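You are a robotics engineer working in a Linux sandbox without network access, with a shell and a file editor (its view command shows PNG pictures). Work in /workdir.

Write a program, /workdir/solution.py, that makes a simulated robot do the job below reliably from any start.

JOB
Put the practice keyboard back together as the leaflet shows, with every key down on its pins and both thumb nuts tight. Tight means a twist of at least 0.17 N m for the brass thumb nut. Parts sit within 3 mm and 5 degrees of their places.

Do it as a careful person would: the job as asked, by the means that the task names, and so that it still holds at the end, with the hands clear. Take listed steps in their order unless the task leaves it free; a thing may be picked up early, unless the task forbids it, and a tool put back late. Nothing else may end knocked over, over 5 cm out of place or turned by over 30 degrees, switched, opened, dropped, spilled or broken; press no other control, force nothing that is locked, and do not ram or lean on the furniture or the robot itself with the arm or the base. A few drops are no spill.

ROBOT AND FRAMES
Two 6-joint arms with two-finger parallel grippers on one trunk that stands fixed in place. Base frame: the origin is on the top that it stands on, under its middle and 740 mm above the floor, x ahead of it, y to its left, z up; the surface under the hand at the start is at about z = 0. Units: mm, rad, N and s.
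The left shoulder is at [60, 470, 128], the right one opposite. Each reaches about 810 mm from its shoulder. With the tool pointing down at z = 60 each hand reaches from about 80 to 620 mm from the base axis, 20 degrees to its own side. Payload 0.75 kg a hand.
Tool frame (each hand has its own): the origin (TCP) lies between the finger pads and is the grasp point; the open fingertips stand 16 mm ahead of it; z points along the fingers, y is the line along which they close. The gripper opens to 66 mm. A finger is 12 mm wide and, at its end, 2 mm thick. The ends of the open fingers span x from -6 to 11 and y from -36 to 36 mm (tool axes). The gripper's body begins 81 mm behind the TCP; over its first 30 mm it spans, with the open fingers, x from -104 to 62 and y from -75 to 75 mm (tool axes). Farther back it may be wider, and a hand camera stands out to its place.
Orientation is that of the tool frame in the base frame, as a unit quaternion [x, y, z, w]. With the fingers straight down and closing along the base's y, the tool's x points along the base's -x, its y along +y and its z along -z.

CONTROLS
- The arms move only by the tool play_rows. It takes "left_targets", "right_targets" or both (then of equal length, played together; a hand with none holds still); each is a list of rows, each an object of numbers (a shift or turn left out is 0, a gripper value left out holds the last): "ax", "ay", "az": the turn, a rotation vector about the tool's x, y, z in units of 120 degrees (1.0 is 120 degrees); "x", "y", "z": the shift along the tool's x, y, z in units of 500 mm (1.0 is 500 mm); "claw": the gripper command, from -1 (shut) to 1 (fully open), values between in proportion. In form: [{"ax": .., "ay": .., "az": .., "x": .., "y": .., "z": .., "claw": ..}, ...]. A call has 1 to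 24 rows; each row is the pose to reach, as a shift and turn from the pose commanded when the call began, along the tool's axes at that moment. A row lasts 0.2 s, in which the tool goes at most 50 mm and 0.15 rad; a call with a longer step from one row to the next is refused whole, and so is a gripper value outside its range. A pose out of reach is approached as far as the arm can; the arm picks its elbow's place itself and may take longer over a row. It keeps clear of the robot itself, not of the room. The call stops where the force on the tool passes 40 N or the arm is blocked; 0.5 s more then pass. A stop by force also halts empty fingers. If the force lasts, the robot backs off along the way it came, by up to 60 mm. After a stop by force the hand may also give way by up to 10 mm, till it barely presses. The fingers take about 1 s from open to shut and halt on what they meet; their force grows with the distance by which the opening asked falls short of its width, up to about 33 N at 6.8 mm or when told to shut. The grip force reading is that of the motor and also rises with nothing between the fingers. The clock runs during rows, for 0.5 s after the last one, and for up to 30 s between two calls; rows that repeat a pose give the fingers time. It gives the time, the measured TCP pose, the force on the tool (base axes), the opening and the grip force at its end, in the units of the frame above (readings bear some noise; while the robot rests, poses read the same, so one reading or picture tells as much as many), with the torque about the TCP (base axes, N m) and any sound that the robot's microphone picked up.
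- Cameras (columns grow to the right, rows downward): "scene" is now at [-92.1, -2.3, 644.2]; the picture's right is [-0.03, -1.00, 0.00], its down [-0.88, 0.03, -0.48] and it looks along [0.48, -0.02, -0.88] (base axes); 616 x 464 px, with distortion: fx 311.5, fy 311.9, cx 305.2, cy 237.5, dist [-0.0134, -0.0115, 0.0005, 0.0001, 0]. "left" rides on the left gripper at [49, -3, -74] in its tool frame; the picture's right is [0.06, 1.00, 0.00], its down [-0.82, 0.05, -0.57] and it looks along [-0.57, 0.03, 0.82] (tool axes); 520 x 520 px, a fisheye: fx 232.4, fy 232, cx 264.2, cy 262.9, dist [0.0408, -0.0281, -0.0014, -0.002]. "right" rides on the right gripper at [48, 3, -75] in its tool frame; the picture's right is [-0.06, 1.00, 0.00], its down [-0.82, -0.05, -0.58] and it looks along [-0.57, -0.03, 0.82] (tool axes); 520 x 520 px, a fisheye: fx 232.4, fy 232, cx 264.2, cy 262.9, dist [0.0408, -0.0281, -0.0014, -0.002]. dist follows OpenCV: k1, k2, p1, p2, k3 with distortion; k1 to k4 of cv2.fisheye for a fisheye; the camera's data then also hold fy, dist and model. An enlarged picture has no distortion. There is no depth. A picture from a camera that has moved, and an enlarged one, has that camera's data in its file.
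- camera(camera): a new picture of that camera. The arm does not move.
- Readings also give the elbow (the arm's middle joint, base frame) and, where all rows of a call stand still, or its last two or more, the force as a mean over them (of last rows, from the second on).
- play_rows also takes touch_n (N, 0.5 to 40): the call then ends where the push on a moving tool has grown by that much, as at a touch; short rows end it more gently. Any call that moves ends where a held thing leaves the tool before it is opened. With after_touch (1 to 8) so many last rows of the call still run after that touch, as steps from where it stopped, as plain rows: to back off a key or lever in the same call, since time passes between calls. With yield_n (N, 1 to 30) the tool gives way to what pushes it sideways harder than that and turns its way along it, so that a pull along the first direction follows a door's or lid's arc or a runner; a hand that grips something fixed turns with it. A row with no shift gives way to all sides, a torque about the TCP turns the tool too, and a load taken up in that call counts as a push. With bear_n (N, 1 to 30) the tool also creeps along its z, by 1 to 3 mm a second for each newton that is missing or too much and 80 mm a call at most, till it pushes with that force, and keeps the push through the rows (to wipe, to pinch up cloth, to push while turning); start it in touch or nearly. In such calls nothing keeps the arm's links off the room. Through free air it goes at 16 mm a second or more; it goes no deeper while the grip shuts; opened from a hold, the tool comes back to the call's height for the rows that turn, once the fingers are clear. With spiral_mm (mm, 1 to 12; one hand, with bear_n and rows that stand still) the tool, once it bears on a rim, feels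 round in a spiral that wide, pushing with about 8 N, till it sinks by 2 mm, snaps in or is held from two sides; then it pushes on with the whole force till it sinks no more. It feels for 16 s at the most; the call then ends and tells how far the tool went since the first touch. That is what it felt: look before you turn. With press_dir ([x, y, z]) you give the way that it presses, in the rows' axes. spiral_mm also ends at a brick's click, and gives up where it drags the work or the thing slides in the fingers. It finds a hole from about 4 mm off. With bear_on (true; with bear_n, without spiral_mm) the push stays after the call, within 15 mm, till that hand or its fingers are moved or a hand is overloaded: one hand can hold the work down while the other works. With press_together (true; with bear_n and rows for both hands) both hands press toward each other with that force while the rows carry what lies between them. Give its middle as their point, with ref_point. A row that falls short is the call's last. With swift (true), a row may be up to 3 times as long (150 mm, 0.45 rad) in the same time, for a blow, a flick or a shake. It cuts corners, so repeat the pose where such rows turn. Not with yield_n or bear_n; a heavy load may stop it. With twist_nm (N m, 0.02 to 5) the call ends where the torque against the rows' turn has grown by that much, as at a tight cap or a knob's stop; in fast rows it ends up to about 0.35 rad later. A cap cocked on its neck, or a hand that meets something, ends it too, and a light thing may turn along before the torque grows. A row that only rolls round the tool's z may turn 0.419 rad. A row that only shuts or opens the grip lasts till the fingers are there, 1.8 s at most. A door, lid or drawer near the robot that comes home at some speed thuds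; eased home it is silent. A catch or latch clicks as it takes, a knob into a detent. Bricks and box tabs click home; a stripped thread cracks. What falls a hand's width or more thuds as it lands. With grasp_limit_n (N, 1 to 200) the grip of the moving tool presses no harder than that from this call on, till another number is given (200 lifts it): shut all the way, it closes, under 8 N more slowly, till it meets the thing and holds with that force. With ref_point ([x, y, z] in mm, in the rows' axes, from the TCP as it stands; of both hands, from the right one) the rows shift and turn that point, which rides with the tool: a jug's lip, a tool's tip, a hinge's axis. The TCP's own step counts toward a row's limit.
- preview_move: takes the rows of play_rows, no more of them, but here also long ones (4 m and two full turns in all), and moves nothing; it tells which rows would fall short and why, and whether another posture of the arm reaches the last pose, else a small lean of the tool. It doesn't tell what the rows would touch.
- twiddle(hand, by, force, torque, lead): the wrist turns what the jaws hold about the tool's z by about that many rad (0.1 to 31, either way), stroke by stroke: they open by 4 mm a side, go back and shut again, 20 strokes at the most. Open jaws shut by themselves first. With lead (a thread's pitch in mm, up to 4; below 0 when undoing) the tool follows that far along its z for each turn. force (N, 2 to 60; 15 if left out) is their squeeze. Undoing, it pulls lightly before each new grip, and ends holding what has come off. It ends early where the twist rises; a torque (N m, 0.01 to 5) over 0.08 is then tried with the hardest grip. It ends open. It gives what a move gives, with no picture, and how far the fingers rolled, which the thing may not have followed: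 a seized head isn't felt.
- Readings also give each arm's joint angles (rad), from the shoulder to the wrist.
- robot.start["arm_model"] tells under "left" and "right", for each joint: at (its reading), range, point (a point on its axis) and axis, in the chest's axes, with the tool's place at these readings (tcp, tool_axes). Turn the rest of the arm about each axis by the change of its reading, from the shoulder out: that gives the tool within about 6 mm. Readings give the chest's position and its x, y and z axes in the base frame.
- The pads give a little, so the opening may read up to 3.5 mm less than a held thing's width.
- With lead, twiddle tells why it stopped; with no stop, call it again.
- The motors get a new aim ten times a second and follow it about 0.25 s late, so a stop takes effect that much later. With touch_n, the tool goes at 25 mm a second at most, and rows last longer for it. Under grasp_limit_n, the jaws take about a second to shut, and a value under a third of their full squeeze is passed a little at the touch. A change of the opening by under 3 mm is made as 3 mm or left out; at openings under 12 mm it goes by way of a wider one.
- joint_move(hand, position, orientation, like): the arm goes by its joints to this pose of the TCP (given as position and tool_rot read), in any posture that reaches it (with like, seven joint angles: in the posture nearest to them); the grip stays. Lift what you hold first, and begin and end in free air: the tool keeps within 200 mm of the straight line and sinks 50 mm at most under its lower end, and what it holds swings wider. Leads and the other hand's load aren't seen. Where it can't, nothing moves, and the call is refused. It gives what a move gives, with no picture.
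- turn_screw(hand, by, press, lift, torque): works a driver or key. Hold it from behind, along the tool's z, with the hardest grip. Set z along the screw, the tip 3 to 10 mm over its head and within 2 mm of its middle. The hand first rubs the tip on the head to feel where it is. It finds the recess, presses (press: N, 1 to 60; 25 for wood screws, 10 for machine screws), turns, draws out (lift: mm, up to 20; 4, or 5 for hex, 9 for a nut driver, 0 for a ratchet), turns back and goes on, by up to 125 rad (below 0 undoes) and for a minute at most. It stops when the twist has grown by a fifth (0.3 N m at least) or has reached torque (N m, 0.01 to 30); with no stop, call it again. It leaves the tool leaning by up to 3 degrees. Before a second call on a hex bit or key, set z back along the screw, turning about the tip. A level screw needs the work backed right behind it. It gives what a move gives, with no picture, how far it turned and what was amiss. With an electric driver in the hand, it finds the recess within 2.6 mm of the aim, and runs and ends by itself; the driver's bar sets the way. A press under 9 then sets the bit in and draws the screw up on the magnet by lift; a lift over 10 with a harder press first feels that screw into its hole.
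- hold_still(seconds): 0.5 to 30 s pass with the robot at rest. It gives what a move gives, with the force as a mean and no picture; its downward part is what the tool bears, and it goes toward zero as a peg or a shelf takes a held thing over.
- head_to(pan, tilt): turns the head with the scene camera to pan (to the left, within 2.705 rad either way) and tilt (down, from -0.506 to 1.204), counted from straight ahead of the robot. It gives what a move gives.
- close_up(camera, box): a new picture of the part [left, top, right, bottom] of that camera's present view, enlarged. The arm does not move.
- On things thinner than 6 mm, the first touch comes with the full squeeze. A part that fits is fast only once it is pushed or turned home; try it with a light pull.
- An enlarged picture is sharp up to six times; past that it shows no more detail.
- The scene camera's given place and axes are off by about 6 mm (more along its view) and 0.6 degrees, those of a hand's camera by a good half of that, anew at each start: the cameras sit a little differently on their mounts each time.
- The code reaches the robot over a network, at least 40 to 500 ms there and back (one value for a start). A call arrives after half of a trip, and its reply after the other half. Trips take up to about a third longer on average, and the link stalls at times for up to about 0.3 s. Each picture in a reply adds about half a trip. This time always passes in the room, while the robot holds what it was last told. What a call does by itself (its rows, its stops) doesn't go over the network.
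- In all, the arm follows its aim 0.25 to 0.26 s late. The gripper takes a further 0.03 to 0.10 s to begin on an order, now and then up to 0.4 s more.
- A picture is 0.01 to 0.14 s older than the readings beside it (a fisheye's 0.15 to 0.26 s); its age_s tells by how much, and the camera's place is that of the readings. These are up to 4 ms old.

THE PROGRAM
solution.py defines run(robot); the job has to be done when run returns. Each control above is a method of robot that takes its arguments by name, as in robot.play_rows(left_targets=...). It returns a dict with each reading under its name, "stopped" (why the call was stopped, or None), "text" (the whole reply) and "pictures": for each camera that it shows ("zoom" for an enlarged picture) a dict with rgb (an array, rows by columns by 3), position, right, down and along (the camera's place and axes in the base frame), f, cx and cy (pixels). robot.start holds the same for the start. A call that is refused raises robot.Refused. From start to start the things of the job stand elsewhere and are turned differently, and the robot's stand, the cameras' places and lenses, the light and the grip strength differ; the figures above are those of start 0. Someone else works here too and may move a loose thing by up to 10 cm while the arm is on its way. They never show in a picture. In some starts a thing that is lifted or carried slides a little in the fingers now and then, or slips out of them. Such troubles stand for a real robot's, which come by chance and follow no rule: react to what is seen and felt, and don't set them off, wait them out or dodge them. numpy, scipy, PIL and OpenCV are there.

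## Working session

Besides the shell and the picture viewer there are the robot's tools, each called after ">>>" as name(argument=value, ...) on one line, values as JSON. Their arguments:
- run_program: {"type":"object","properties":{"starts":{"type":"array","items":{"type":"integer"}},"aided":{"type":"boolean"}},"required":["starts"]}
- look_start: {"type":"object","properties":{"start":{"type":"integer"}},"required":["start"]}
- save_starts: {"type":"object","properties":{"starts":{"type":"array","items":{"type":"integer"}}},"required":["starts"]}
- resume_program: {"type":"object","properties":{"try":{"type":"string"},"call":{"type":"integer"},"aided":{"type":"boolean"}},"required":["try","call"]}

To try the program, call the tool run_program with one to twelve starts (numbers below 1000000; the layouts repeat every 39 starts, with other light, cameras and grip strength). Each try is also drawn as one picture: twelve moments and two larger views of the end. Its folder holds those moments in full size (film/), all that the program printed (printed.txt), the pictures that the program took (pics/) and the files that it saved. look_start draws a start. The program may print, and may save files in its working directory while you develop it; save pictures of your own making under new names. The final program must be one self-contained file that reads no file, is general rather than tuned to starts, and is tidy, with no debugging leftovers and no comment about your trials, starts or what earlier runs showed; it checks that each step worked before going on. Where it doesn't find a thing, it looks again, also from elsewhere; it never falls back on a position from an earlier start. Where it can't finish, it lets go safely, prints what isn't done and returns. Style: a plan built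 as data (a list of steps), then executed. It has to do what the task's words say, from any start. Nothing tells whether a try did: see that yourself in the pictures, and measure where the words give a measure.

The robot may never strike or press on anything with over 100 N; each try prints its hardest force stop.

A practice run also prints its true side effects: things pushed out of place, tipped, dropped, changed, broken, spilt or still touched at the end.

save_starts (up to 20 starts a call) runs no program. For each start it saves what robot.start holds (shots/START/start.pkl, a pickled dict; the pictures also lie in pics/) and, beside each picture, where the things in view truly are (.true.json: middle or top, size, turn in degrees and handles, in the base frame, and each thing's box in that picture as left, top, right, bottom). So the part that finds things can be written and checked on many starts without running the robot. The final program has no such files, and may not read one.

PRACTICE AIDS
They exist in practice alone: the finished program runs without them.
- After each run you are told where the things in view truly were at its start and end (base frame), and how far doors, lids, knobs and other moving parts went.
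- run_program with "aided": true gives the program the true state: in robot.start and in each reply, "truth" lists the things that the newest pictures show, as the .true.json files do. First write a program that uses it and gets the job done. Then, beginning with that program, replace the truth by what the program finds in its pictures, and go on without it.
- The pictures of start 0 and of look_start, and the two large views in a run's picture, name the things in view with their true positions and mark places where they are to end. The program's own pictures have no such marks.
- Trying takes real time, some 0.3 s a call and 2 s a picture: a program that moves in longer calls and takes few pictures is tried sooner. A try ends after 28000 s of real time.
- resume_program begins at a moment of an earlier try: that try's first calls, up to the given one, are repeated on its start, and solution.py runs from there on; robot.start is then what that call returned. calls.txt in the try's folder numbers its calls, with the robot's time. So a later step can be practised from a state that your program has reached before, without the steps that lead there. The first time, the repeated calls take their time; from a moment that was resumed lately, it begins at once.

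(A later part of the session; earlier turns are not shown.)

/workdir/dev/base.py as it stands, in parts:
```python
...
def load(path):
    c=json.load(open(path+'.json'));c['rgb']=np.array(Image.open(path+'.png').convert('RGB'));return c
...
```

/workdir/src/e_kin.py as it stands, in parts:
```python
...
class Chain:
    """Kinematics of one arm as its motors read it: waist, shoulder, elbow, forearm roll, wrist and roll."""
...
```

```bash
cd /workdir && cat src/e_kin.py src/f_find.py; cat /tmp/a.py
```

```text
# -------------------------------------------------------------- kinematics

JOINTS = [0, 1, 3, 4, 5, 6]
DOWN = np.diag([-1.0, 1.0, -1.0])


def about_y(angle):
    c, s = np.cos(angle), np.sin(angle)
    return np.array([[c, 0, s], [0, 1, 0], [-s, 0, c]])


def about_z(angle):
    c, s = np.cos(angle), np.sin(angle)
    return np.array([[c, -s, 0], [s, c, 0], [0, 0, 1]])


class Chain:
    """Kinematics of one arm as its motors read it: waist, shoulder, elbow, forearm roll, wrist and roll."""

    def __init__(self, start, side):
        model = start['arm_model'][side]
        points, at = np.array(model['point'])[JOINTS], np.array(model['at'])[JOINTS]
        self.side, self.sign = side, 1 if side == 'left' else -1
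        self.range = np.array(model['range'])[JOINTS]
        self.shoulder = points[1] + start['chest position']
        self.upper, self.fore, self.hand = np.linalg.norm(np.diff([*points[[1, 2, 4]], model['tcp']], axis=0), axis=1)
        rise = points[2] - points[1]
        self.crook = np.arctan2(rise @ about_z(-self.sign * at[0])[:, 0], rise[2]) - at[1]

    def forward(self, q):
        """The tool's pose, and the points and axes of the joints."""
        waist = about_z(-self.sign * q[0])
        elbow = self.shoulder + self.upper * (waist @ about_y(q[1] + self.crook))[:, 2]
        fore = waist @ about_y(q[1] + q[2]) @ about_z(-self.sign * q[3])
        wrist = elbow + self.fore * fore[:, 2]
        R = fore @ about_y(q[4]) @ about_z(-self.sign * q[5])
        points = np.array([self.shoulder, self.shoulder, elbow, wrist, wrist, wrist])
        axes = np.array([-self.sign * Z, waist[:, 1], waist[:, 1], -self.sign * fore[:, 2], fore[:, 1], -self.sign * R[:, 2]])
        return pose(wrist + self.hand * R[:, 2], R), points, axes

    def pose(self, q):
        return self.forward(q)[0]

    def jacobian(self, q):
        T, points, axes = self.forward(q)
        return T, np.vstack([np.cross(axes, T[:3, 3] - points).T, axes.T])

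    def solve(self, T, near=None):
        """Joint angles for a tool pose with the elbow up and the wrist bent down, or None beyond reach."""
        to_wrist = T[:3, 3] - self.hand * T[:3, 2] - self.shoulder
        span = np.linalg.norm(to_wrist)
        cos = (span ** 2 - self.upper ** 2 - self.fore ** 2) / (2 * self.upper * self.fore)
        if abs(cos) > 1:
            return None
        bend, swing = np.arccos(cos), np.arctan2(to_wrist[1], to_wrist[0])
        lean = np.arccos(to_wrist[2] / span) - np.arctan2(self.fore * np.sin(bend), self.upper + self.fore * cos)
        W = (about_z(swing) @ about_y(lean + bend)).T @ T[:3, :3]
        q = np.array([-self.sign * swing, lean - self.crook, bend + self.crook, -self.sign * np.arctan2(W[1, 2], W[0, 2]),
                      np.arccos(np.clip(W[2, 2], -1, 1)), -self.sign * np.arctan2(W[2, 1], -W[2, 0])])
        if near is not None:
            q[[3, 5]] += 2 * np.pi * np.rint((near - q)[[3, 5]] / (2 * np.pi))
        return q

    def room(self, q):
        """How far in rad the joints are from a limit, a straight elbow or a straight wrist."""
        if q is None:
            return -1.0
        return min(np.min(q - self.range[:, 0]), np.min(self.range[:, 1] - q), q[2] - self.crook, q[4] - 0.15)

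    def angles(self, reply):
        """Joint angles from a reading, sharpened by the finer reading of the tool's place."""
        q = np.array(reply[self.side + '_joint angles'])[JOINTS]
        T, J = self.jacobian(q)
        seen = pose(reply[self.side + '_position'], Rotation.from_quat(reply[self.side + '_tool_rot']).as_matrix())
        weight = np.r_[[1 / 0.1] * 3, [1 / 0.0007] * 3]
        A = np.vstack([J * weight[:, None], np.eye(6) / 0.0004])
        return q + np.linalg.lstsq(A, np.r_[step_between(T, seen) * weight, np.zeros(6)], rcond=None)[0]


# ------------------------------------------------------------ finding parts

WORK_AREA = ((-20, 660), (-620, 620))
TONES = np.array([[1 / 3, 1, 0], [1 / 3, -1, 1], [1 / 3, 0, -1]])
UPRIGHT, OVERTURNED = [np.eye(3)], [turn(X, 180)]
ON_ITS_SIDE = [turn(X, 90), turn(X, -90)]


def mosaic(pictures, f=900.0):
    """One view from several enlarged pictures of a camera at rest."""
    tiles = [View(picture) for picture in pictures]
    span = np.vstack([(np.array([0 * t.size, t.size]) - 0.5 - t.c) / t.f for t in tiles])
    c, size = -span.min(0) * f, (np.ptp(span, axis=0) * f).astype(int)
    rgb = np.zeros((size[1], size[0], 3), np.uint8)
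    for t in tiles:
        cv2.warpAffine(t.rgb, np.c_[np.diag(f / t.f), c - t.c * f / t.f], tuple(size), rgb, cv2.INTER_LINEAR,
                       cv2.BORDER_TRANSPARENT)
    return View(dict(pictures[0], rgb=rgb, f=f, cx=c[0], cy=c[1]))


def likeness(tones, wanted, shade=0.3):
    """From 0 to 1: how well brightness and hue, as TONES gives them, match."""
    miss = (tones - wanted) / np.array([shade, 0.075, 0.075], np.float32)
    return np.exp(-0.5 * np.sum(miss * miss, -1))


def paint_tones(names, light=1.0):
    return (np.log(np.array([PAINT[name] for name in names]) * np.reshape(light, (-1, 1)) + 14) @ TONES).astype(np.float32)


def ground_under(points, world):
    """Height of the mat or the table under each point."""
    height = np.zeros(len(points))
    for shape, T in world:
        if shape is MAT:
            height[MAT.distance(apply(inv(T), points * [1, 1, 0] + 4 * Z)) < 0] = MAT_TOP
    return height


class Finder:
    """Searches one view for parts, among what the known world doesn't explain."""

    def __init__(self, view, world):
        self.view, self.world, self.eye = view, list(world), view.T[:3, 3]
        self.cell = max(1, int(view.f[0] / 400))
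        self.pixels = np.stack(np.meshgrid(*(np.arange(0, n, self.cell) for n in view.size)), -1)
        self.tones = (view.log[::self.cell, ::self.cell] @ TONES).astype(np.float32)
        self.depth, self.expected = np.zeros(self.pixels.shape[:2]), np.zeros_like(self.tones)
        body = self._expect(np.s_[:, :])
        on_mat = np.isin(body, [i for i, (shape, _) in enumerate(world) if shape is MAT])
        if on_mat.sum() > 500:
            self.tones -= np.median(self.tones[on_mat], 0) - paint_tones(['mat'])
        else:
            middle = np.all(np.abs(view.on_level(self.pixels, 0)[..., :2] - [310, 0]) < [200, 400], -1)
            self.tones -= np.median(self.tones[middle], 0) - paint_tones(['mat', 'mat', 'table']).mean(0)
        self.explained = likeness(self.tones, self.expected)

    def _expect(self, window):
        size = self.depth[window].shape
        rays = np.array_split(self.view.rays(self.pixels[window].reshape(-1, 2)), size[0] * size[1] // 20000 + 1)
        depth, body, _, colour = map(np.concatenate, zip(*(trace(self.world, self.eye, part) for part in rays)))
        self.depth[window], self.expected[window] = depth.reshape(size), (colour @ TONES).reshape(*size, 3)
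        return body.reshape(size)

    def learn(self, shape, T):
        """Adds a body to what is known."""
        self.world.append((shape, T))
        cells = np.maximum(self.view.project(apply(T, shape.corners)) // self.cell, 0).astype(int)
        window = np.s_[max(cells[:, 1].min() - 4, 0):cells[:, 1].max() + 5, max(cells[:, 0].min() - 4, 0):cells[:, 0].max() + 5]
        if self.depth[window].size:
            self._expect(window)
            self.explained[window] = likeness(self.tones[window], self.expected[window])

    def _cells(self, points):
        pixels = self.view.project(points)
        cells = np.clip(np.rint(pixels / self.cell).astype(int), 0, np.array(self.depth.shape[::-1]) - 1)
        return (cells[..., 1], cells[..., 0]), self.view.shows(pixels)

    def _evidence(self, points, normals, paints):
        """For patches of some guesses: their likeness, how much of it is news, and whether they are in view."""
        cells, shown = self._cells(points)
        sight = self.eye - points
        distance = np.linalg.norm(sight, axis=-1)
        shown &= (np.sum(sight * normals, -1) > 0.2 * distance) & (self.depth[cells] > distance - 8)
        up = normals[..., 2] > 0.7
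        wanted = np.where(up[..., None], paint_tones(paints), paint_tones(paints, SIDE_SHADE))
        like = likeness(self.tones[cells], wanted)
        return like, like - self.explained[cells], shown

    def guesses(self, kind, rest, count):
        """The likeliest poses for a part of this kind that lies on one of its faces."""
        points, normals, paints = kind.patches
        outward = RANDOM.permutation(np.flatnonzero(normals @ rest[2] > -0.7))[:300]
        outward = outward[np.argsort(np.arange(len(outward)) * np.where(normals[outward] @ rest[2] > 0.7, 1, 3))]
        floor = (kind.shape.corners @ rest[2]).min()
        points = (points - kind.shape.middle) @ rest.T
        height = kind.shape.middle @ rest[2] - floor
        pitch = 8 if kind.shape is FRAME else 3
        spots = np.stack(np.meshgrid(*(np.arange(lo, hi, pitch) for lo, hi in WORK_AREA), 0.0), -1).reshape(-1, 3)
        spots[:, 2] = ground_under(spots, self.world) + height
        odd = np.max([likeness(self.tones, tone) for light in (1, SIDE_SHADE) for tone in paint_tones(kind.paints, light)], 0)
        odd = cv2.morphologyEx((odd - self.explained > 0.35).astype(np.uint8), cv2.MORPH_OPEN, np.ones((2, 2)))
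        cells, shown = self._cells(spots)
        spots = spots[shown & (cv2.dilate(odd, np.ones((9, 9)))[cells] > 0)].astype(np.float32)
        turns = np.array([turn(Z, a) for a in np.arange(0, 360, kind.turn_step)], np.float32)
        spot, which = (a.ravel() for a in np.indices((len(spots), len(turns))))
        for used, kept in ((6, 40000), (24, 3000), (300, 3000)):
            chosen = outward[:used]
            offsets, facing = (np.einsum('tij,nj->tni', turns, a) for a in (points[chosen], normals[chosen] @ rest.T))
            merit = np.zeros(len(spot))
            for part in np.array_split(np.arange(len(spot)), len(spot) * used // 400000 + 1):
                _, news, shown = self._evidence(spots[spot[part], None] + offsets[which[part]], facing[which[part]], paints[chosen])
                merit[part] = np.sum(news * shown, 1) / (shown.sum(1) + 0.15 * len(chosen))
            best = np.argsort(-merit)[:kept]
            spot, which, merit = spot[best], which[best], merit[best]
        found = []
        while len(spot) and len(found) < count and merit[0] > 0.08:
            R = turns[which[0]].astype(float) @ rest
            found.append(pose(spots[spot[0]] - R @ kind.shape.middle, R))
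            close = np.linalg.norm(spots[spot] - spots[spot[0]], axis=1) < 14
            if not kind.round:
                close &= turns[which, :, 0] @ turns[which[0], :, 0] > 0.95
            spot, which, merit = spot[~close], which[~close], merit[~close]
        return found

    def judge(self, kind, T):
        """Fits a guess to the edges; gives the pose and a merit that counts edges and colours."""
        middle = apply(T, kind.shape.middle)
        result = fit([self.view], self.world + [(kind.shape, T)], [len(self.world)], kind.doubt, middle, searches=2, limit=400)
        T = result.T @ T
        points, normals, paints = kind.patches
        like, news, shown = self._evidence(apply(T, points), normals @ T[:3, :3].T, paints)
        if result.count < 12 or shown.sum() < 0.12 * len(shown) or not self._dot_agrees(kind, T):
            return T, 0.0
        return T, result.score * np.sqrt(like[shown].mean()) * np.clip(news[shown].mean() / 0.15, 0, 1)

    def _dot_agrees(self, kind, T):
        dots = [solid for solid in kind.shape.solids if solid.top in DOTS]
        if not dots or unit(self.eye - T[:3, 3]) @ T[:3, 2] < 0.3:
            return True
        ring = dots[0].corners.mean((0, 1, 2)) + [r * turn(Z, a)[0] for r in (3, 5, 6.5) for a in range(0, 360, 20)]
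        hue = unit(self.tones[self._cells(apply(T, ring))[0]].mean(0)[1:] - paint_tones(['ivory'])[0, 1:])
        agreement = unit(paint_tones(DOTS)[:, 1:] - paint_tones(['ivory'])[0, 1:]) @ hue
        return agreement[DOTS.index(dots[0].top)] > agreement.max() - 0.03

    def find(self, kind, rests, least):
        """The pose of one more part of this kind, if one has at least that merit."""
        best, most = None, least
        for rest in rests:
            for guess in self.guesses(kind, rest, 10):
                T, merit = self.judge(kind, guess)
                if merit > most:
                    best, most = T, merit
                if merit > 0.55:
                    break
        return best, most


exec(open('/workdir/dev/lib.py').read())
class Kind:
    def __init__(s,name,shape,rests,spacing=6,step=4,round=False):
        s.name,s.shape,s.rests,s.turn_step,s.round=name,shape,rests,step,round;s.patches=shape.patches(spacing)
        n,c=np.unique(s.patches[2],return_counts=True);s.paints=n[c>.08*c.sum()];s.doubt=spread((3,3,3),(2.5,2.5,2.5))
KF=Kind('frame',FRAME,UPRIGHT,12,6);KF.doubt=spread((6,6,.1),(.05,.05,3))
K=[Kind(d,w,UPRIGHT) for d,w in zip(DOTS,WHITE_KEYS)]+[Kind('black',BLACK_KEY,UPRIGHT)]*5+[Kind('rail',RAIL,UPRIGHT,step=3)]+[Kind('cheek',CHEEK,UPRIGHT,step=6)]*2+[Kind('slat',SLAT,UPRIGHT,step=3)]+[Kind('nut',NUT,UPRIGHT,2.5,15,True)]*2
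for s in map(int,sys.argv[1:]):
    p,t,st=pickle.load(open(f'runs/015_start{s}/rec.pkl','rb'));v=mosaic(t);t0=time.time()
    F=Finder(v,[(STAND,np.eye(4))]);T,m=F.find(KF,UPRIGHT,0);print(s,'frame',T[:3,3],heading(T[:3,0]),m,time.time()-t0)
    W=[(FRAME,T),(MAT,T@pose((-63,0,0))),(LEAFLET,T@pose((128,0,0))),(STAND,np.eye(4))]
    f=fit([v],W,[0],spread(8,.6),T[:3,3],cameras=True,searches=2);print(f.score)
    f=fit([v],W,[1],spread((5,5,.1),(.02,.02,1)),W[1][1][:3,3],searches=2);print(f.score,step_between(np.eye(4),f.T,W[1][1][:3,3]));W[1]=(MAT,f.T@W[1][1])
    F=Finder(v,W);todo=list(K)
    for rests,least in ((UPRIGHT,.5),(UPRIGHT+ON_ITS_SIDE+OVERTURNED,.1)):
        for k in list(todo):
            t0=time.time();T,m=F.find(k,rests,least)
            if T is not None:
                F.learn(k.shape,T);todo.remove(k);c=apply(T,k.shape.middle);tr=min(st['truth'],key=lambda t:np.linalg.norm(t['centre']-c))
                print(' ',k.name,round(m,2),c.round(),T[2,:3],tr['name'][:6],(c-tr['centre']).round(),round(time.time()-t0,1))
    print('missing',[k.name for k in todo])
    Image.fromarray(overlay(v,F.world,None,1,1.3)).save(f'pics/f{s}.png')
```

```bash
cd /workdir && cat dev/lib.py dev/x0.py dev/x5.py; cat listodd.py
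```

```text
import glob,pickle,json,sys,time
for _f in sorted(glob.glob('/workdir/src/*.py')): exec(compile(open(_f).read(),_f,'exec'))
from PIL import Image
np.set_printoptions(precision=2,suppress=True,linewidth=200)
def loadpic(path):
    path=path[:-4] if path.endswith('.png') else path
    c=json.load(open(path+'.json'));c['rgb']=np.array(Image.open(path+'.png').convert('RGB'));return c
def overlay(view,world,bodies=None,scale=2,gain=1.0,colour=(0,255,255),box=None):
    im=np.clip(cv2.resize(view.rgb,None,fx=scale,fy=scale,interpolation=cv2.INTER_CUBIC).astype(float)*gain,0,255).astype(np.uint8)
    bodies=[i for i in range(len(world)) if world[i][0].owner is not None] if bodies is None else bodies
    if len(bodies):
        e=Edges(view,world,bodies,pitch=3,limit=6000)
        for p in e.pixels:
            u,v=np.rint((p+.5)*scale-.5).astype(int);im[v,u]=colour
            if scale>=3: im[v:v+2,u:u+2]=colour
    if box is not None: im=im[int(box[1]*scale):int(box[3]*scale),int(box[0]*scale):int(box[2]*scale)]
    return im
def sheet(ims,cols,out='/workdir/pics/tmp.png',scale=1):
    h=max(i.shape[0] for i in ims);w=max(i.shape[1] for i in ims);rows=-(-len(ims)//cols)
    M=np.zeros((h*rows,w*cols,3),np.uint8)
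    for k,i in enumerate(ims):M[k//cols*h:k//cols*h+i.shape[0],k%cols*w:k%cols*w+i.shape[1]]=i
    if scale!=1:M=cv2.resize(M,None,fx=scale,fy=scale,interpolation=cv2.INTER_AREA)
    Image.fromarray(M).save(out)
MAT0=Shape([box((-161,161),(-428,428),(0,8),'mat','wood',sharp=0)])
NAMES={'red-':0,'oran':1,'yell':2,'gree':3,'teal':4,'blue':5,'purp':6,'pink':7}
def truth_world(truth,y0):
    W=[(FRAME,pose((402.7,y0,0))),(MAT0,pose((331,y0,0)))]
    for t in truth:
        n=t['name'][:4]
        if t['tilt']>0: continue
        sh=WHITE_KEYS[NAMES[n]] if n in NAMES else {'blac':BLACK_KEY,'chee':CHEEK,'fron':SLAT}[n]
        R=turn(Z,t['yaw']+{'chee':90,'fron':0}.get(n,90))
        W.append((sh,pose(np.array(t['centre'])-R@sh.middle,R)))
        W[-1][1][2,3]=t['foot_top_z'][0]
    return W
def darkmask(view):
    g=cv2.GaussianBlur(view.rgb,(0,0),1.5).astype(float);d=((g.max(2)<62)&(g.max(2)-g.min(2)<22)).astype(np.uint8)
    d=cv2.morphologyEx(d,cv2.MORPH_OPEN,np.ones((3,3)))
    n,l=cv2.connectedComponents(d);m=l==l[505,260];m[:215]=0
    return cv2.dilate(m.astype(np.uint8),np.ones((11,11)))>0
def render(view,world,step=1):
    w,h=view.size;uv=np.stack(np.meshgrid(np.arange(0,w,step),np.arange(0,h,step)),-1)
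    r=view.rays(uv.reshape(-1,2));c=np.concatenate([trace(world,view.T[:3,3],r[i:i+20000])[3] for i in range(0,len(r),20000)])
    return (np.exp(c)-14).reshape(uv.shape[0],uv.shape[1],3).clip(0,255).astype(np.uint8)
def refine(items,shape,sig_pose,sig_face=1.0,reach=3,cam=False):
    """items: (views, world, body indices sharing one motion[, masks]); returns offsets of the faces of shape"""
    nf=len(shape.solids)*6;H=np.eye(nf)/sig_face**2;g=np.zeros(nf)
    for views,world,B in items:
        Js=[];Ks=[];os_=[];ws=[]
        for v in views:
            e=Edges(v,world,B,pitch=3,limit=3000,mask=getattr(v,'mask',None))
            if not len(e):continue
            off,bel=e.match(reach);K=np.zeros((len(e),nf))
            for i in range(len(e)):
                sh,T=world[e.body[i]]
                if sh is not shape:continue
                s=e.sample[i];o=sh.owner[s];ed=sh.edge[s]
                sl=e.slope[i]@T[:3,:3]
                if ed<12:
                    ax=ed//4;sb,sc=divmod(ed%4,2);fa,fb=2*((ax+1)%3)+sb,2*((ax+2)%3)+sc
                    N=np.linalg.inv(np.array([sh.normals[o,fa],sh.normals[o,fb],sh.along[s]]))
                    K[i,6*o+fa]=sl@N[:,0];K[i,6*o+fb]=sl@N[:,1]
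                else:
                    r=unit((apply(inv(T),e.points[i])-sh.centre[o])*[1,1,0]);K[i,6*o]=sl@r;K[i,6*o+1]=sl[0];K[i,6*o+2]=sl[1]
                    if ed<14:K[i,6*o+4+ed-12]=sl[2]*(2*(ed-12)-1)
            Js.append(e.jacobian(world[B[0]][1][:3,3]));Ks.append(K);os_.append(off);ws.append(bel/(1+(off/1.5)**2)/np.hypot(.45,.12/e.scale)**2/6)
        if not Js:continue
        J,K,o,w=np.vstack(Js),np.vstack(Ks),np.concatenate(os_),np.concatenate(ws)
        A=np.linalg.inv(J.T@(J*w[:,None])+np.diag(sig_pose**-2.));C=K.T@(J*w[:,None])
        H+=K.T@(K*w[:,None])-C@A@C.T;g+=K.T@(w*o)-C@A@(J.T@(w*o))
    x=np.linalg.solve(H,g);sd=np.sqrt(np.diag(np.linalg.inv(H)))
    for i,s in enumerate(shape.solids):
        c=s.corners;lo,hi=c.reshape(8,3).min(0),c.reshape(8,3).max(0);d=x[6*i:6*i+6];u=sd[6*i:6*i+6]
        if s.round:print(i,s.top,'rod x %.2f y %.2f r %.2f z %.2f %.2f'%(shape.centre[i,0]+d[1],shape.centre[i,1]+d[2],shape.radius[i]+d[0],lo[2]-d[4],hi[2]+d[5]),'d',d[[1,2,0,4,5]],'sd',u[[1,2,0,4,5]])
        else:print(i,s.top,np.c_[lo-d[::2],hi+d[1::2]].ravel(),'d',d,'sd',u)
    return x
def mosaic0(tiles,f=900.):
    vs=[View(t) for t in tiles];span=np.array([[(-.5-v.c)/v.f,(v.size-.5-v.c)/v.f] for v in vs]).reshape(-1,2)
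    c=-span.min(0)*f;size=tuple((np.ptp(span,axis=0)*f).astype(int));rgb=np.zeros((size[1],size[0],3),np.uint8)
    for v in vs:
        M=np.c_[np.diag(f/v.f),c-v.c*f/v.f]
        cv2.warpAffine(v.rgb,M,size,rgb,cv2.INTER_LINEAR,cv2.BORDER_TRANSPARENT)
    return View(dict(tiles[0],rgb=rgb,f=f,cx=c[0],cy=c[1]))
Y0={0:-70,32:-70,1:80,25:80,28:80,36:80,4:30,11:30,17:30,22:30,30:30,38:30}
import pickle
LOG=open('log.txt','w')
np.set_printoptions(precision=2,suppress=True,linewidth=200)
def log(*a): print(*a,file=LOG);LOG.flush()
class A0:
    def __init__(s,robot,side):
        s.r=robot;s.side=side;s.ch=Chain(robot.start,side);s.q=s.ch.angles(robot.start);s.qc=s.q.copy()
    def sync(s,T):
        r=s.r.joint_move(hand=s.side,position=[float(v) for v in T[:3,3]],orientation=[float(v) for v in Rotation.from_matrix(T[:3,:3]).as_quat()])
        s.q=s.ch.angles(r);s.qc=s.ch.solve(T,s.q);return r
    def play(s,qs,claw=None,**kw):
        qq=[s.qc]
        for q in qs:
            q0=qq[-1];n=1
            while True:
                seg=[q0+(q-q0)*i/n for i in range(n+1)]
                if all(np.all(np.array(apart(s.ch.pose(a),s.ch.pose(b)))<(49,8.4)) for a,b in zip(seg,seg[1:])):break
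                n+=1
            qq+=seg[1:]
        qq=qq[1:]
        while qq:
            C=s.ch.pose(s.qc);rows=[]
            for q in qq[:24]:
                D=inv(C)@s.ch.pose(q);a=turn_vector(D[:3,:3])/(2*np.pi/3);x=D[:3,3]/500
                rows.append(dict(zip(('x','y','z','ax','ay','az'),map(float,np.r_[x,a]))))
                if claw is not None: rows[-1]['claw']=claw
            r=s.r.play_rows(**{s.side+'_targets':rows},**kw);s.qc=np.array(qq[:24][-1]);s.q=s.ch.angles(r);s.last=r;qq=qq[24:]
            if r['stopped']:log('STOP',r['stopped'])
        return r
    def go(s,T,**kw):
        q=s.ch.solve(T);assert s.ch.room(q)>0.05,(T,q)
        return s.play([q],**kw)
    def hold(s,t):
        r=s.r.hold_still(seconds=t);s.q=s.ch.angles(r);return r
def run(robot):
    L,R=A0(robot,'left'),A0(robot,'right')
    for A in (L,R):
        A.sync(shifted(A.ch.pose(A.q),[0,0,15]));A.go(pose((280,A.ch.sign*470,280),DOWN))
    robot.head_to(pan=0,tilt=0.98)
    p=robot.camera(camera='scene')['pictures']['scene'];v=View(p)
    u=v.project(np.array([(x,y,0) for x in (-10,660) for y in (-640,0,640)]))
    lo,hi=np.maximum(u.min(0),0),np.minimum(u.max(0),v.size);size=(hi-lo)/[3,2];tiles=[]
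    for j in range(2):
        for i in range(3):
            a=np.maximum(lo+size*[i,j]-8,0);b=np.minimum(lo+size*[i+1,j+1]+8,v.size)
            tiles.append(robot.close_up(camera='scene',box=[*map(float,a),*map(float,b)])['pictures']['zoom'])
    pickle.dump((p,tiles,robot.start),open('rec.pkl','wb'))
import json,pickle,collections
import numpy as np
nom={'red':(431,262),'ora':(485,-262),'yel':(327,-262),'gre':(480,262),'tea':(336,262),'blu':(379,-262),'pur':(392,262),'pin':(433,-262)}
noms=[(290,237),(247,237),(204,237),(282,-237),(237,-237),(425,408),(425,-408),(185,0)]+list(nom.values())
for s in range(39):
    T={}
    for c in ('scene','left','right'):
        for t in json.load(open(f'shots/{s}/pics/000_{c}.true.json'))['things']:
            T[(t['name'],tuple(t['centre']))]=t
    ys=[t['centre'][1]-nom[t['name'][:3]][1] for t in T.values() if t['name'][:3] in nom]
    y0=np.median(ys)
    xs=[t['centre'][0]-nom[t['name'][:3]][0] for t in T.values() if t['name'][:3] in nom]
    x0=np.median(xs)
    out=[]
    for t in T.values():
        p=(t['centre'][0]-x0,t['centre'][1]-y0)
        if min(np.hypot(p[0]-a,p[1]-b) for a,b in noms)>2 or t['tilt']!=0:
            out.append(f"{t['name'][:6]}{[int(v) for v in t['centre']]} yaw{t['yaw']:.0f} tilt{t['tilt']}")
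    print(s,len(T),x0,y0,' | '.join(out))
```

View /workdir/pics/f26.png

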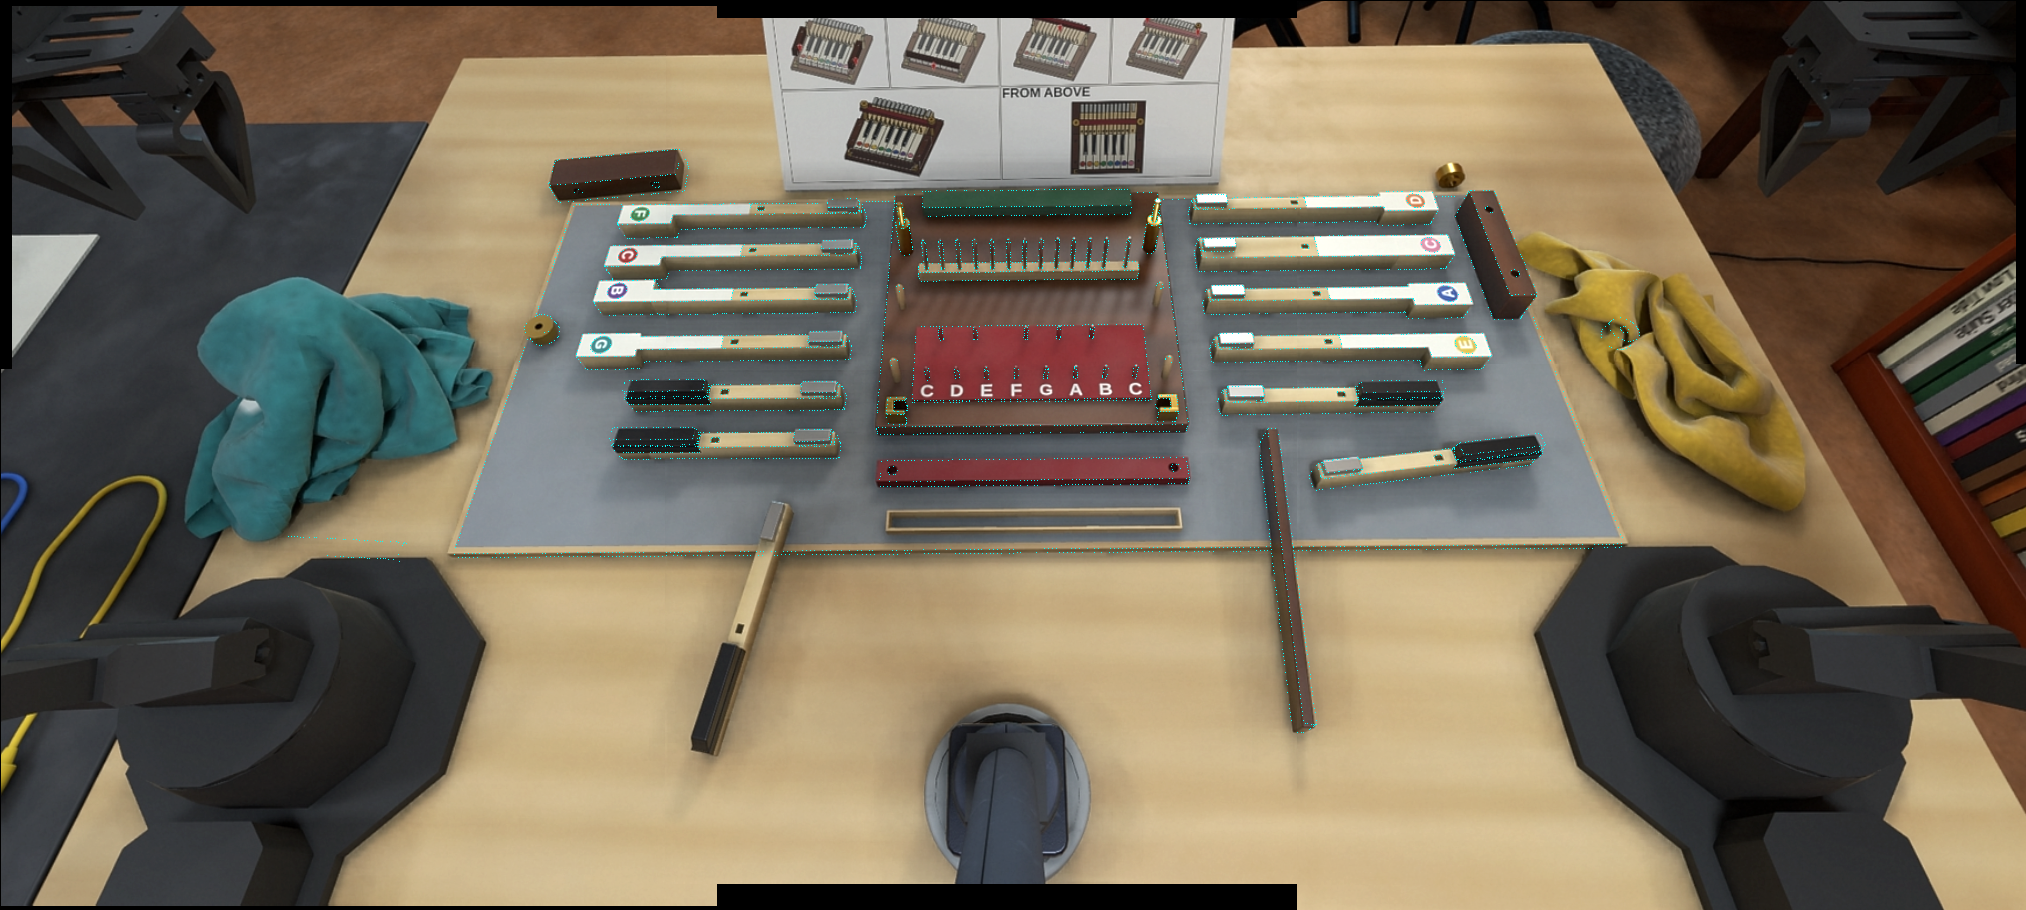

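```bash
cd /workdir && python listodd.py; ls runs pics; cat runs/015_start0/printed.txt | head -40
```

```text
0 16 0.0 -70.0 orange[543, -408, 9] yaw-92 tilt90 | cheek [533, 255, 17] yaw177 tilt0
1 16 0.0 80.0 cheek [516, 539, 11] yaw-115 tilt90
2 16 0.0 -20.0 black [151, 219, 22] yaw32 tilt7 | black [153, -251, 22] yaw-134 tilt6 | front [126, -53, 4] yaw80 tilt90
3 16 0.0 -20.0 black [133, 224, 21] yaw-130 tilt5 | cheek [462, 425, 23] yaw110 tilt13 | front [80, -226, 13] yaw-64 tilt0
4 16 0.0 30.0 black [143, 257, 22] yaw-115 tilt5 | cheek [517, 484, 11] yaw90 tilt90
5 16 0.0 -20.0 black [118, 202, 21] yaw103 tilt4 | black [177, -249, 24] yaw14 tilt0
6 16 0.0 -20.0 black [33, 182, 16] yaw-178 tilt0
7 16 0.0 -20.0 cheek [500, 440, 11] yaw-102 tilt90 | cheek [445, -432, 25] yaw101 tilt0
8 16 0.0 -20.0 black [130, 184, 21] yaw114 tilt4
9 16 0.0 -20.0 orange[478, -269, 22] yaw180 tilt0 | black [138, 190, 21] yaw140 tilt5 | front [171, -241, 21] yaw100 tilt0
10 16 0.0 -20.0 black [122, 199, 21] yaw-54 tilt4 | cheek [523, 439, 11] yaw47 tilt90 | front [102, -11, 13] yaw-101 tilt0
11 16 0.0 30.0 black [28, 227, 16] yaw-170 tilt0 | cheek [420, 477, 24] yaw169 tilt7
12 16 0.0 -20.0 cheek [477, 413, 25] yaw-126 tilt0
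13 16 0.0 -20.0 black [119, 225, 16] yaw-166 tilt0 | black [174, -249, 24] yaw32 tilt0 | cheek [472, -434, 25] yaw98 tilt0
14 16 0.0 -20.0 black [125, 193, 21] yaw71 tilt4 | cheek [494, 448, 11] yaw65 tilt90 | cheek [471, -436, 25] yaw-80 tilt0 | front [135, -229, 18] yaw118 tilt6
15 16 0.0 -20.0 black [154, 220, 22] yaw30 tilt8 | front [136, -99, 18] yaw-70 tilt7
16 16 0.0 -20.0 black [143, 181, 22] yaw-69 tilt4 | black [180, -269, 24] yaw20 tilt0 | cheek [501, -466, 24] yaw160 tilt7 | front [103, -33, 13] yaw-100 tilt0
17 16 0.0 30.0 blue-d[525, -355, 14] yaw1 tilt0 | black [148, 255, 21] yaw154 tilt8 | cheek [464, 448, 25] yaw-68 tilt0
18 16 0.0 -20.0 black [63, 144, 16] yaw147 tilt0
19 16 0.0 -20.0 black [132, 224, 21] yaw44 tilt5 | cheek [465, 398, 25] yaw82 tilt0 | cheek [548, -405, 11] yaw171 tilt90
20 16 0.0 -20.0 cheek [544, 321, 11] yaw169 tilt90 | front [100, -39, 13] yaw-92 tilt0
21 16 0.0 -20.0 black [164, 248, 23] yaw140 tilt8 | black [180, -290, 24] yaw11 tilt0 | front [90, -40, 13] yaw93 tilt0
22 16 0.0 30.0 black [137, 276, 21] yaw-40 tilt5 | black [182, -269, 24] yaw-4 tilt0 | cheek [411, 442, 25] yaw81 tilt0
23 16 0.0 -20.0 black [154, 254, 22] yaw146 tilt7 | cheek [483, 403, 25] yaw66 tilt0
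24 16 0.0 -20.0 black [142, 243, 22] yaw127 tilt5 | cheek [463, 444, 11] yaw89 tilt90 | cheek [497, -426, 25] yaw99 tilt0
25 16 0.0 80.0 black [139, 272, 22] yaw66 tilt4 | cheek [477, 506, 25] yaw-93 tilt0 | front [172, -34, 21] yaw103 tilt0
26 16 0.0 -20.0 black [111, 181, 20] yaw-101 tilt3 | black [225, -318, 24] yaw6 tilt0 | cheek [547, 376, 11] yaw159 tilt90 | front [143, -197, 20] yaw-2 tilt4
27 16 0.0 -20.0 cheek [508, 422, 24] yaw-72 tilt15
28 16 0.0 80.0 black [45, 197, 16] yaw155 tilt0 | cheek [500, -325, 25] yaw-94 tilt0
29 16 0.0 -20.0 black [63, 169, 16] yaw-170 tilt0 | cheek [511, 428, 23] yaw114 tilt11 | cheek [399, -435, 25] yaw101 tilt0 | front [96, -93, 13] yaw99 tilt0
30 16 0.0 30.0 black [140, 257, 21] yaw-149 tilt6 | cheek [517, 440, 25] yaw-85 tilt8
31 16 0.0 -20.0 black [140, 203, 21] yaw-49 tilt5 | cheek [478, 425, 24] yaw-52 tilt9
32 16 0.0 -70.0 black [175, 163, 24] yaw-157 tilt0 | front [70, -167, 13] yaw-135 tilt0
33 16 0.0 -20.0 black [143, 225, 22] yaw120 tilt5 | cheek [521, 408, 24] yaw91 tilt7 | cheek [531, -428, 23] yaw88 tilt6 | front [133, -208, 17] yaw-111 tilt6
34 16 0.0 -20.0 black [136, 251, 21] yaw145 tilt6 | cheek [453, 432, 23] yaw39 tilt7
35 16 0.0 -20.0 front [97, -78, 13] yaw-89 tilt0
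36 16 0.0 80.0 black [35, 251, 16] yaw24 tilt0 | cheek [440, 525, 24] yaw-33 tilt7 | cheek [528, -340, 24] yaw64 tilt7
37 16 0.0 -20.0 black [149, 187, 22] yaw-36 tilt7 | cheek [481, 430, 17] yaw-90 tilt0 | front [177, -266, 21] yaw-104 tilt0
38 16 0.0 30.0 red-do[515, 388, 22] yaw0 tilt0 | black [143, 253, 21] yaw148 tilt7 | front [223, 32, 21] yaw85 tilt0
pics:
cal_12left.png
cal_35left.png
cal_35right.png
f0.png
f26.png
tmp.png
tmp2.png

runs:
002_start1
004_start1
005_start1
006_start1
007_start1
008_start1
009_start1
010_start1
011_start1
012_start1
013_start12
013_start35
014_start35
015_start0
015_start17
015_start2
015_start26
015_start28
015_start8
```

```bash
cd /workdir && cat dev/x4.py dev/cal1.py dev/cal2.py; python - <<'E'
exec(open('/workdir/dev/lib.py').read())
st=pickle.load(open('shots/0/start.pkl','rb'));c=Chain(st,'left');print(c.upper,c.fore,c.hand,c.crook,c.shoulder, list(st.keys()))
E
```

```text
def run(robot):
    rec=[]
    L,R=A0(robot,'left'),A0(robot,'right')
    L.sync(pose((300,380,250),DOWN));R.sync(pose((300,-380,250),DOWN))
    robot.head_to(pan=0,tilt=0.9)
    def shot(name,arm,half=75,off=(0,0,-50)):
        p=robot.camera(camera='scene')['pictures']['scene'];v=View(p);T=arm.ch.pose(arm.q)
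        u=v.project(apply(T,off));z=robot.close_up(camera='scene',box=[float(u[0]-half),float(u[1]-half*.75),float(u[0]+half),float(u[1]+half*.75)])['pictures']['zoom']
        rec.append(dict(name=name,T=T,scene=p,zoom=z,gap=arm.last['left_finger_gap'],hand=robot.camera(camera='left')['pictures']['left']))
    eye=np.array(robot.camera(camera='scene')['pictures']['scene']['position']);P=np.array([300,-30,260.]);d=unit(eye-P)
    tz=unit(np.cross(np.cross(d,-Y),d))
    for name,tx in (('+x',d),('y',np.cross(d,tz)),('-x',turn(tz,6)@-d),('-y',-np.cross(d,tz))):
        T=pose(P,np.c_[tx,np.cross(tz,tx),tz]);q=L.ch.solve(T);log(name,q)
        if L.ch.room(q)<.03:continue
        for claw in (1,-.6):
            L.play([q,q,q,q,q],claw=claw);shot(name,L,110,(0,0,-70));shot(name,L,40,(0,0,-15))
    L.go(pose((120,150,120),turn(Z,-60)@DOWN),claw=1)
    for claw in (1,.5,0,-.6,-1):
        L.play([L.qc]*7,claw=claw);rec.append(dict(name='fingers',T=L.ch.pose(L.q),gap=L.last['left_finger_gap'],hand=robot.camera(camera='left')['pictures']['left']))
    L.go(pose((200,250,250),turn(Z,-70)@turn(Y,-10)@DOWN),claw=1)
    for T in (pose((120,250,200),turn(Z,-90)@turn(Y,-30)@DOWN),pose((380,380,200),turn(Z,-60)@turn(Y,-30)@DOWN)):
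        L.go(T);rec.append(dict(name='side',T=L.ch.pose(L.q),hand=robot.camera(camera='left')['pictures']['left']))
    pickle.dump((rec,robot.start),open('rec.pkl','wb'))
exec(open('/workdir/dev/lib.py').read())
out={}
for s in (35,12):
    rec,y0,st=pickle.load(open(f'runs/013_start{s}/rec.pkl','rb'))
    W=truth_world(st['truth'],y0);B=[i for i in range(len(W)) if i!=1]
    for side in('left','right'):
        if s==12 and side=='right':continue
        ch=Chain(st,side);R=[r for r in rec if r['side']==side];D=np.eye(4);ims=[];res=[]
        if s==12:R=R[:12]
        for k,r in enumerate(R):
            t=time.time();v=View(r['pic']);m=darkmask(v);best=None
            for a in range(8 if k<3 else 4):
                v.T=v.given@(D if a%2==0 else np.eye(4))
                f=fit([v],W,B,spread(7,3),v.T[:3,3]+80*v.T[:3,2],cameras=True,searches=3,masks=[m])
                if best is None or f.score>best[0].score:best=(f,v.T)
                if f.score>.55:break
            f,v.T=best
            if f.score>.45:D=inv(v.given)@v.T
            print(s,side,k,round(f.score,2),f.count,step_between(v.given,v.T)*[1,1,1,57.3,57.3,57.3],np.sqrt(np.diag(f.covariance))*[1,1,1,57.3,57.3,57.3],round(time.time()-t,1))
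            res.append(dict(q=r['q'],T=v.T,given=v.given,score=f.score,cov=f.covariance,off=r['off']));ims.append(overlay(v,W,B,1,1.3))
        out[s,side]=(res,st);sheet(ims,5,f'/workdir/pics/cal_{s}{side}.png',.7)
pickle.dump(out,open('/tmp/cal1.pkl','wb'))
exec(open('/workdir/dev/lib.py').read())
from scipy.optimize import least_squares
out=pickle.load(open('/tmp/cal1.pkl','rb'))
def grav(ch,q):
    T,P,A=ch.forward(q)
    ms=[(0.8,(P[1]+P[2])/2+0,1),(0.8,(P[2]+P[3])/2,2),(0.9,P[3]+95*T[:3,2]+0*T[:3,0],4)]
    return np.array([sum(m*np.cross(c-P[j],-9.81*Z)@A[j] for m,c,l in ms if l>=j)/1000 for j in range(6)])
for key,(res,st) in out.items():
    side=key[1];ch=Chain(st,side)
    M0=inv(pose(st[side+'_position'],Rotation.from_quat(st[side+'_tool_rot']).as_matrix()))@View(st['pictures'][side]).given
    if key==(35,'right'):res=res[:13]
    G=[grav(ch,r['q']) for r in res]
    for name,sg in (('off+mount',[1,1,0,0,0]),('+world',[1,1,1,0,0]),('+flex',[1,1,1,1,0]),('+backlash',[1,1,1,1,1])):
        sig=np.r_[[.04*sg[0]]*6,spread(3.5,.5)*sg[1],spread((1,1,.3),(.02,.02,.1))*sg[2],np.array([0,.003,.004,.02,.02,0])*sg[3],[.003*sg[4]]*6]
        def err(x,r,g):
            p=x*sig
            T=nudged(np.eye(4),p[12:18],np.array([400,0,0]))@ch.pose(r['q']+p[:6]+p[18:24]*g+p[24:30]*np.sign(r['off']))@nudged(M0,p[6:12],M0[:3,3])
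            return step_between(T,r['T'],r['T'][:3,3]+90*r['T'][:3,2])
        f=lambda x:np.r_[np.concatenate([err(x,r,g)/spread(.3,.12) for r,g in zip(res,G)]),x]
        s=least_squares(f,np.zeros(30));p=s.x*sig
        E=np.array([err(s.x,r,g) for r,g in zip(res,G)])*[1,1,1,57.3,57.3,57.3]
        print(key,name,'rms',np.sqrt((E**2).mean(0)),'off',p[:6]*1000,'mount',p[6:12]*[1,1,1,57,57,57],'w',p[12:15],'flex',p[19:23]*1000,'bl',p[24:]*1000)
    print(E)
305.89207247001355 300.01709951267776 199.75349809202342 0.19560275453935425 [ 60.  470.1 128. ] ['stopped', 'text', 't', 'left_position', 'left_tool_rot', 'left_ft_force', 'left_wrist_torque', 'left_finger_gap', 'left_grasp_force', 'left_joint angles', 'left_elbow', 'right_position', 'right_tool_rot', 'right_ft_force', 'right_wrist_torque', 'right_finger_gap', 'right_grasp_force', 'right_joint angles', 'right_elbow', 'chest position', 'chest axes', 'head pan, tilt', 'pictures', 'arm_model']
```

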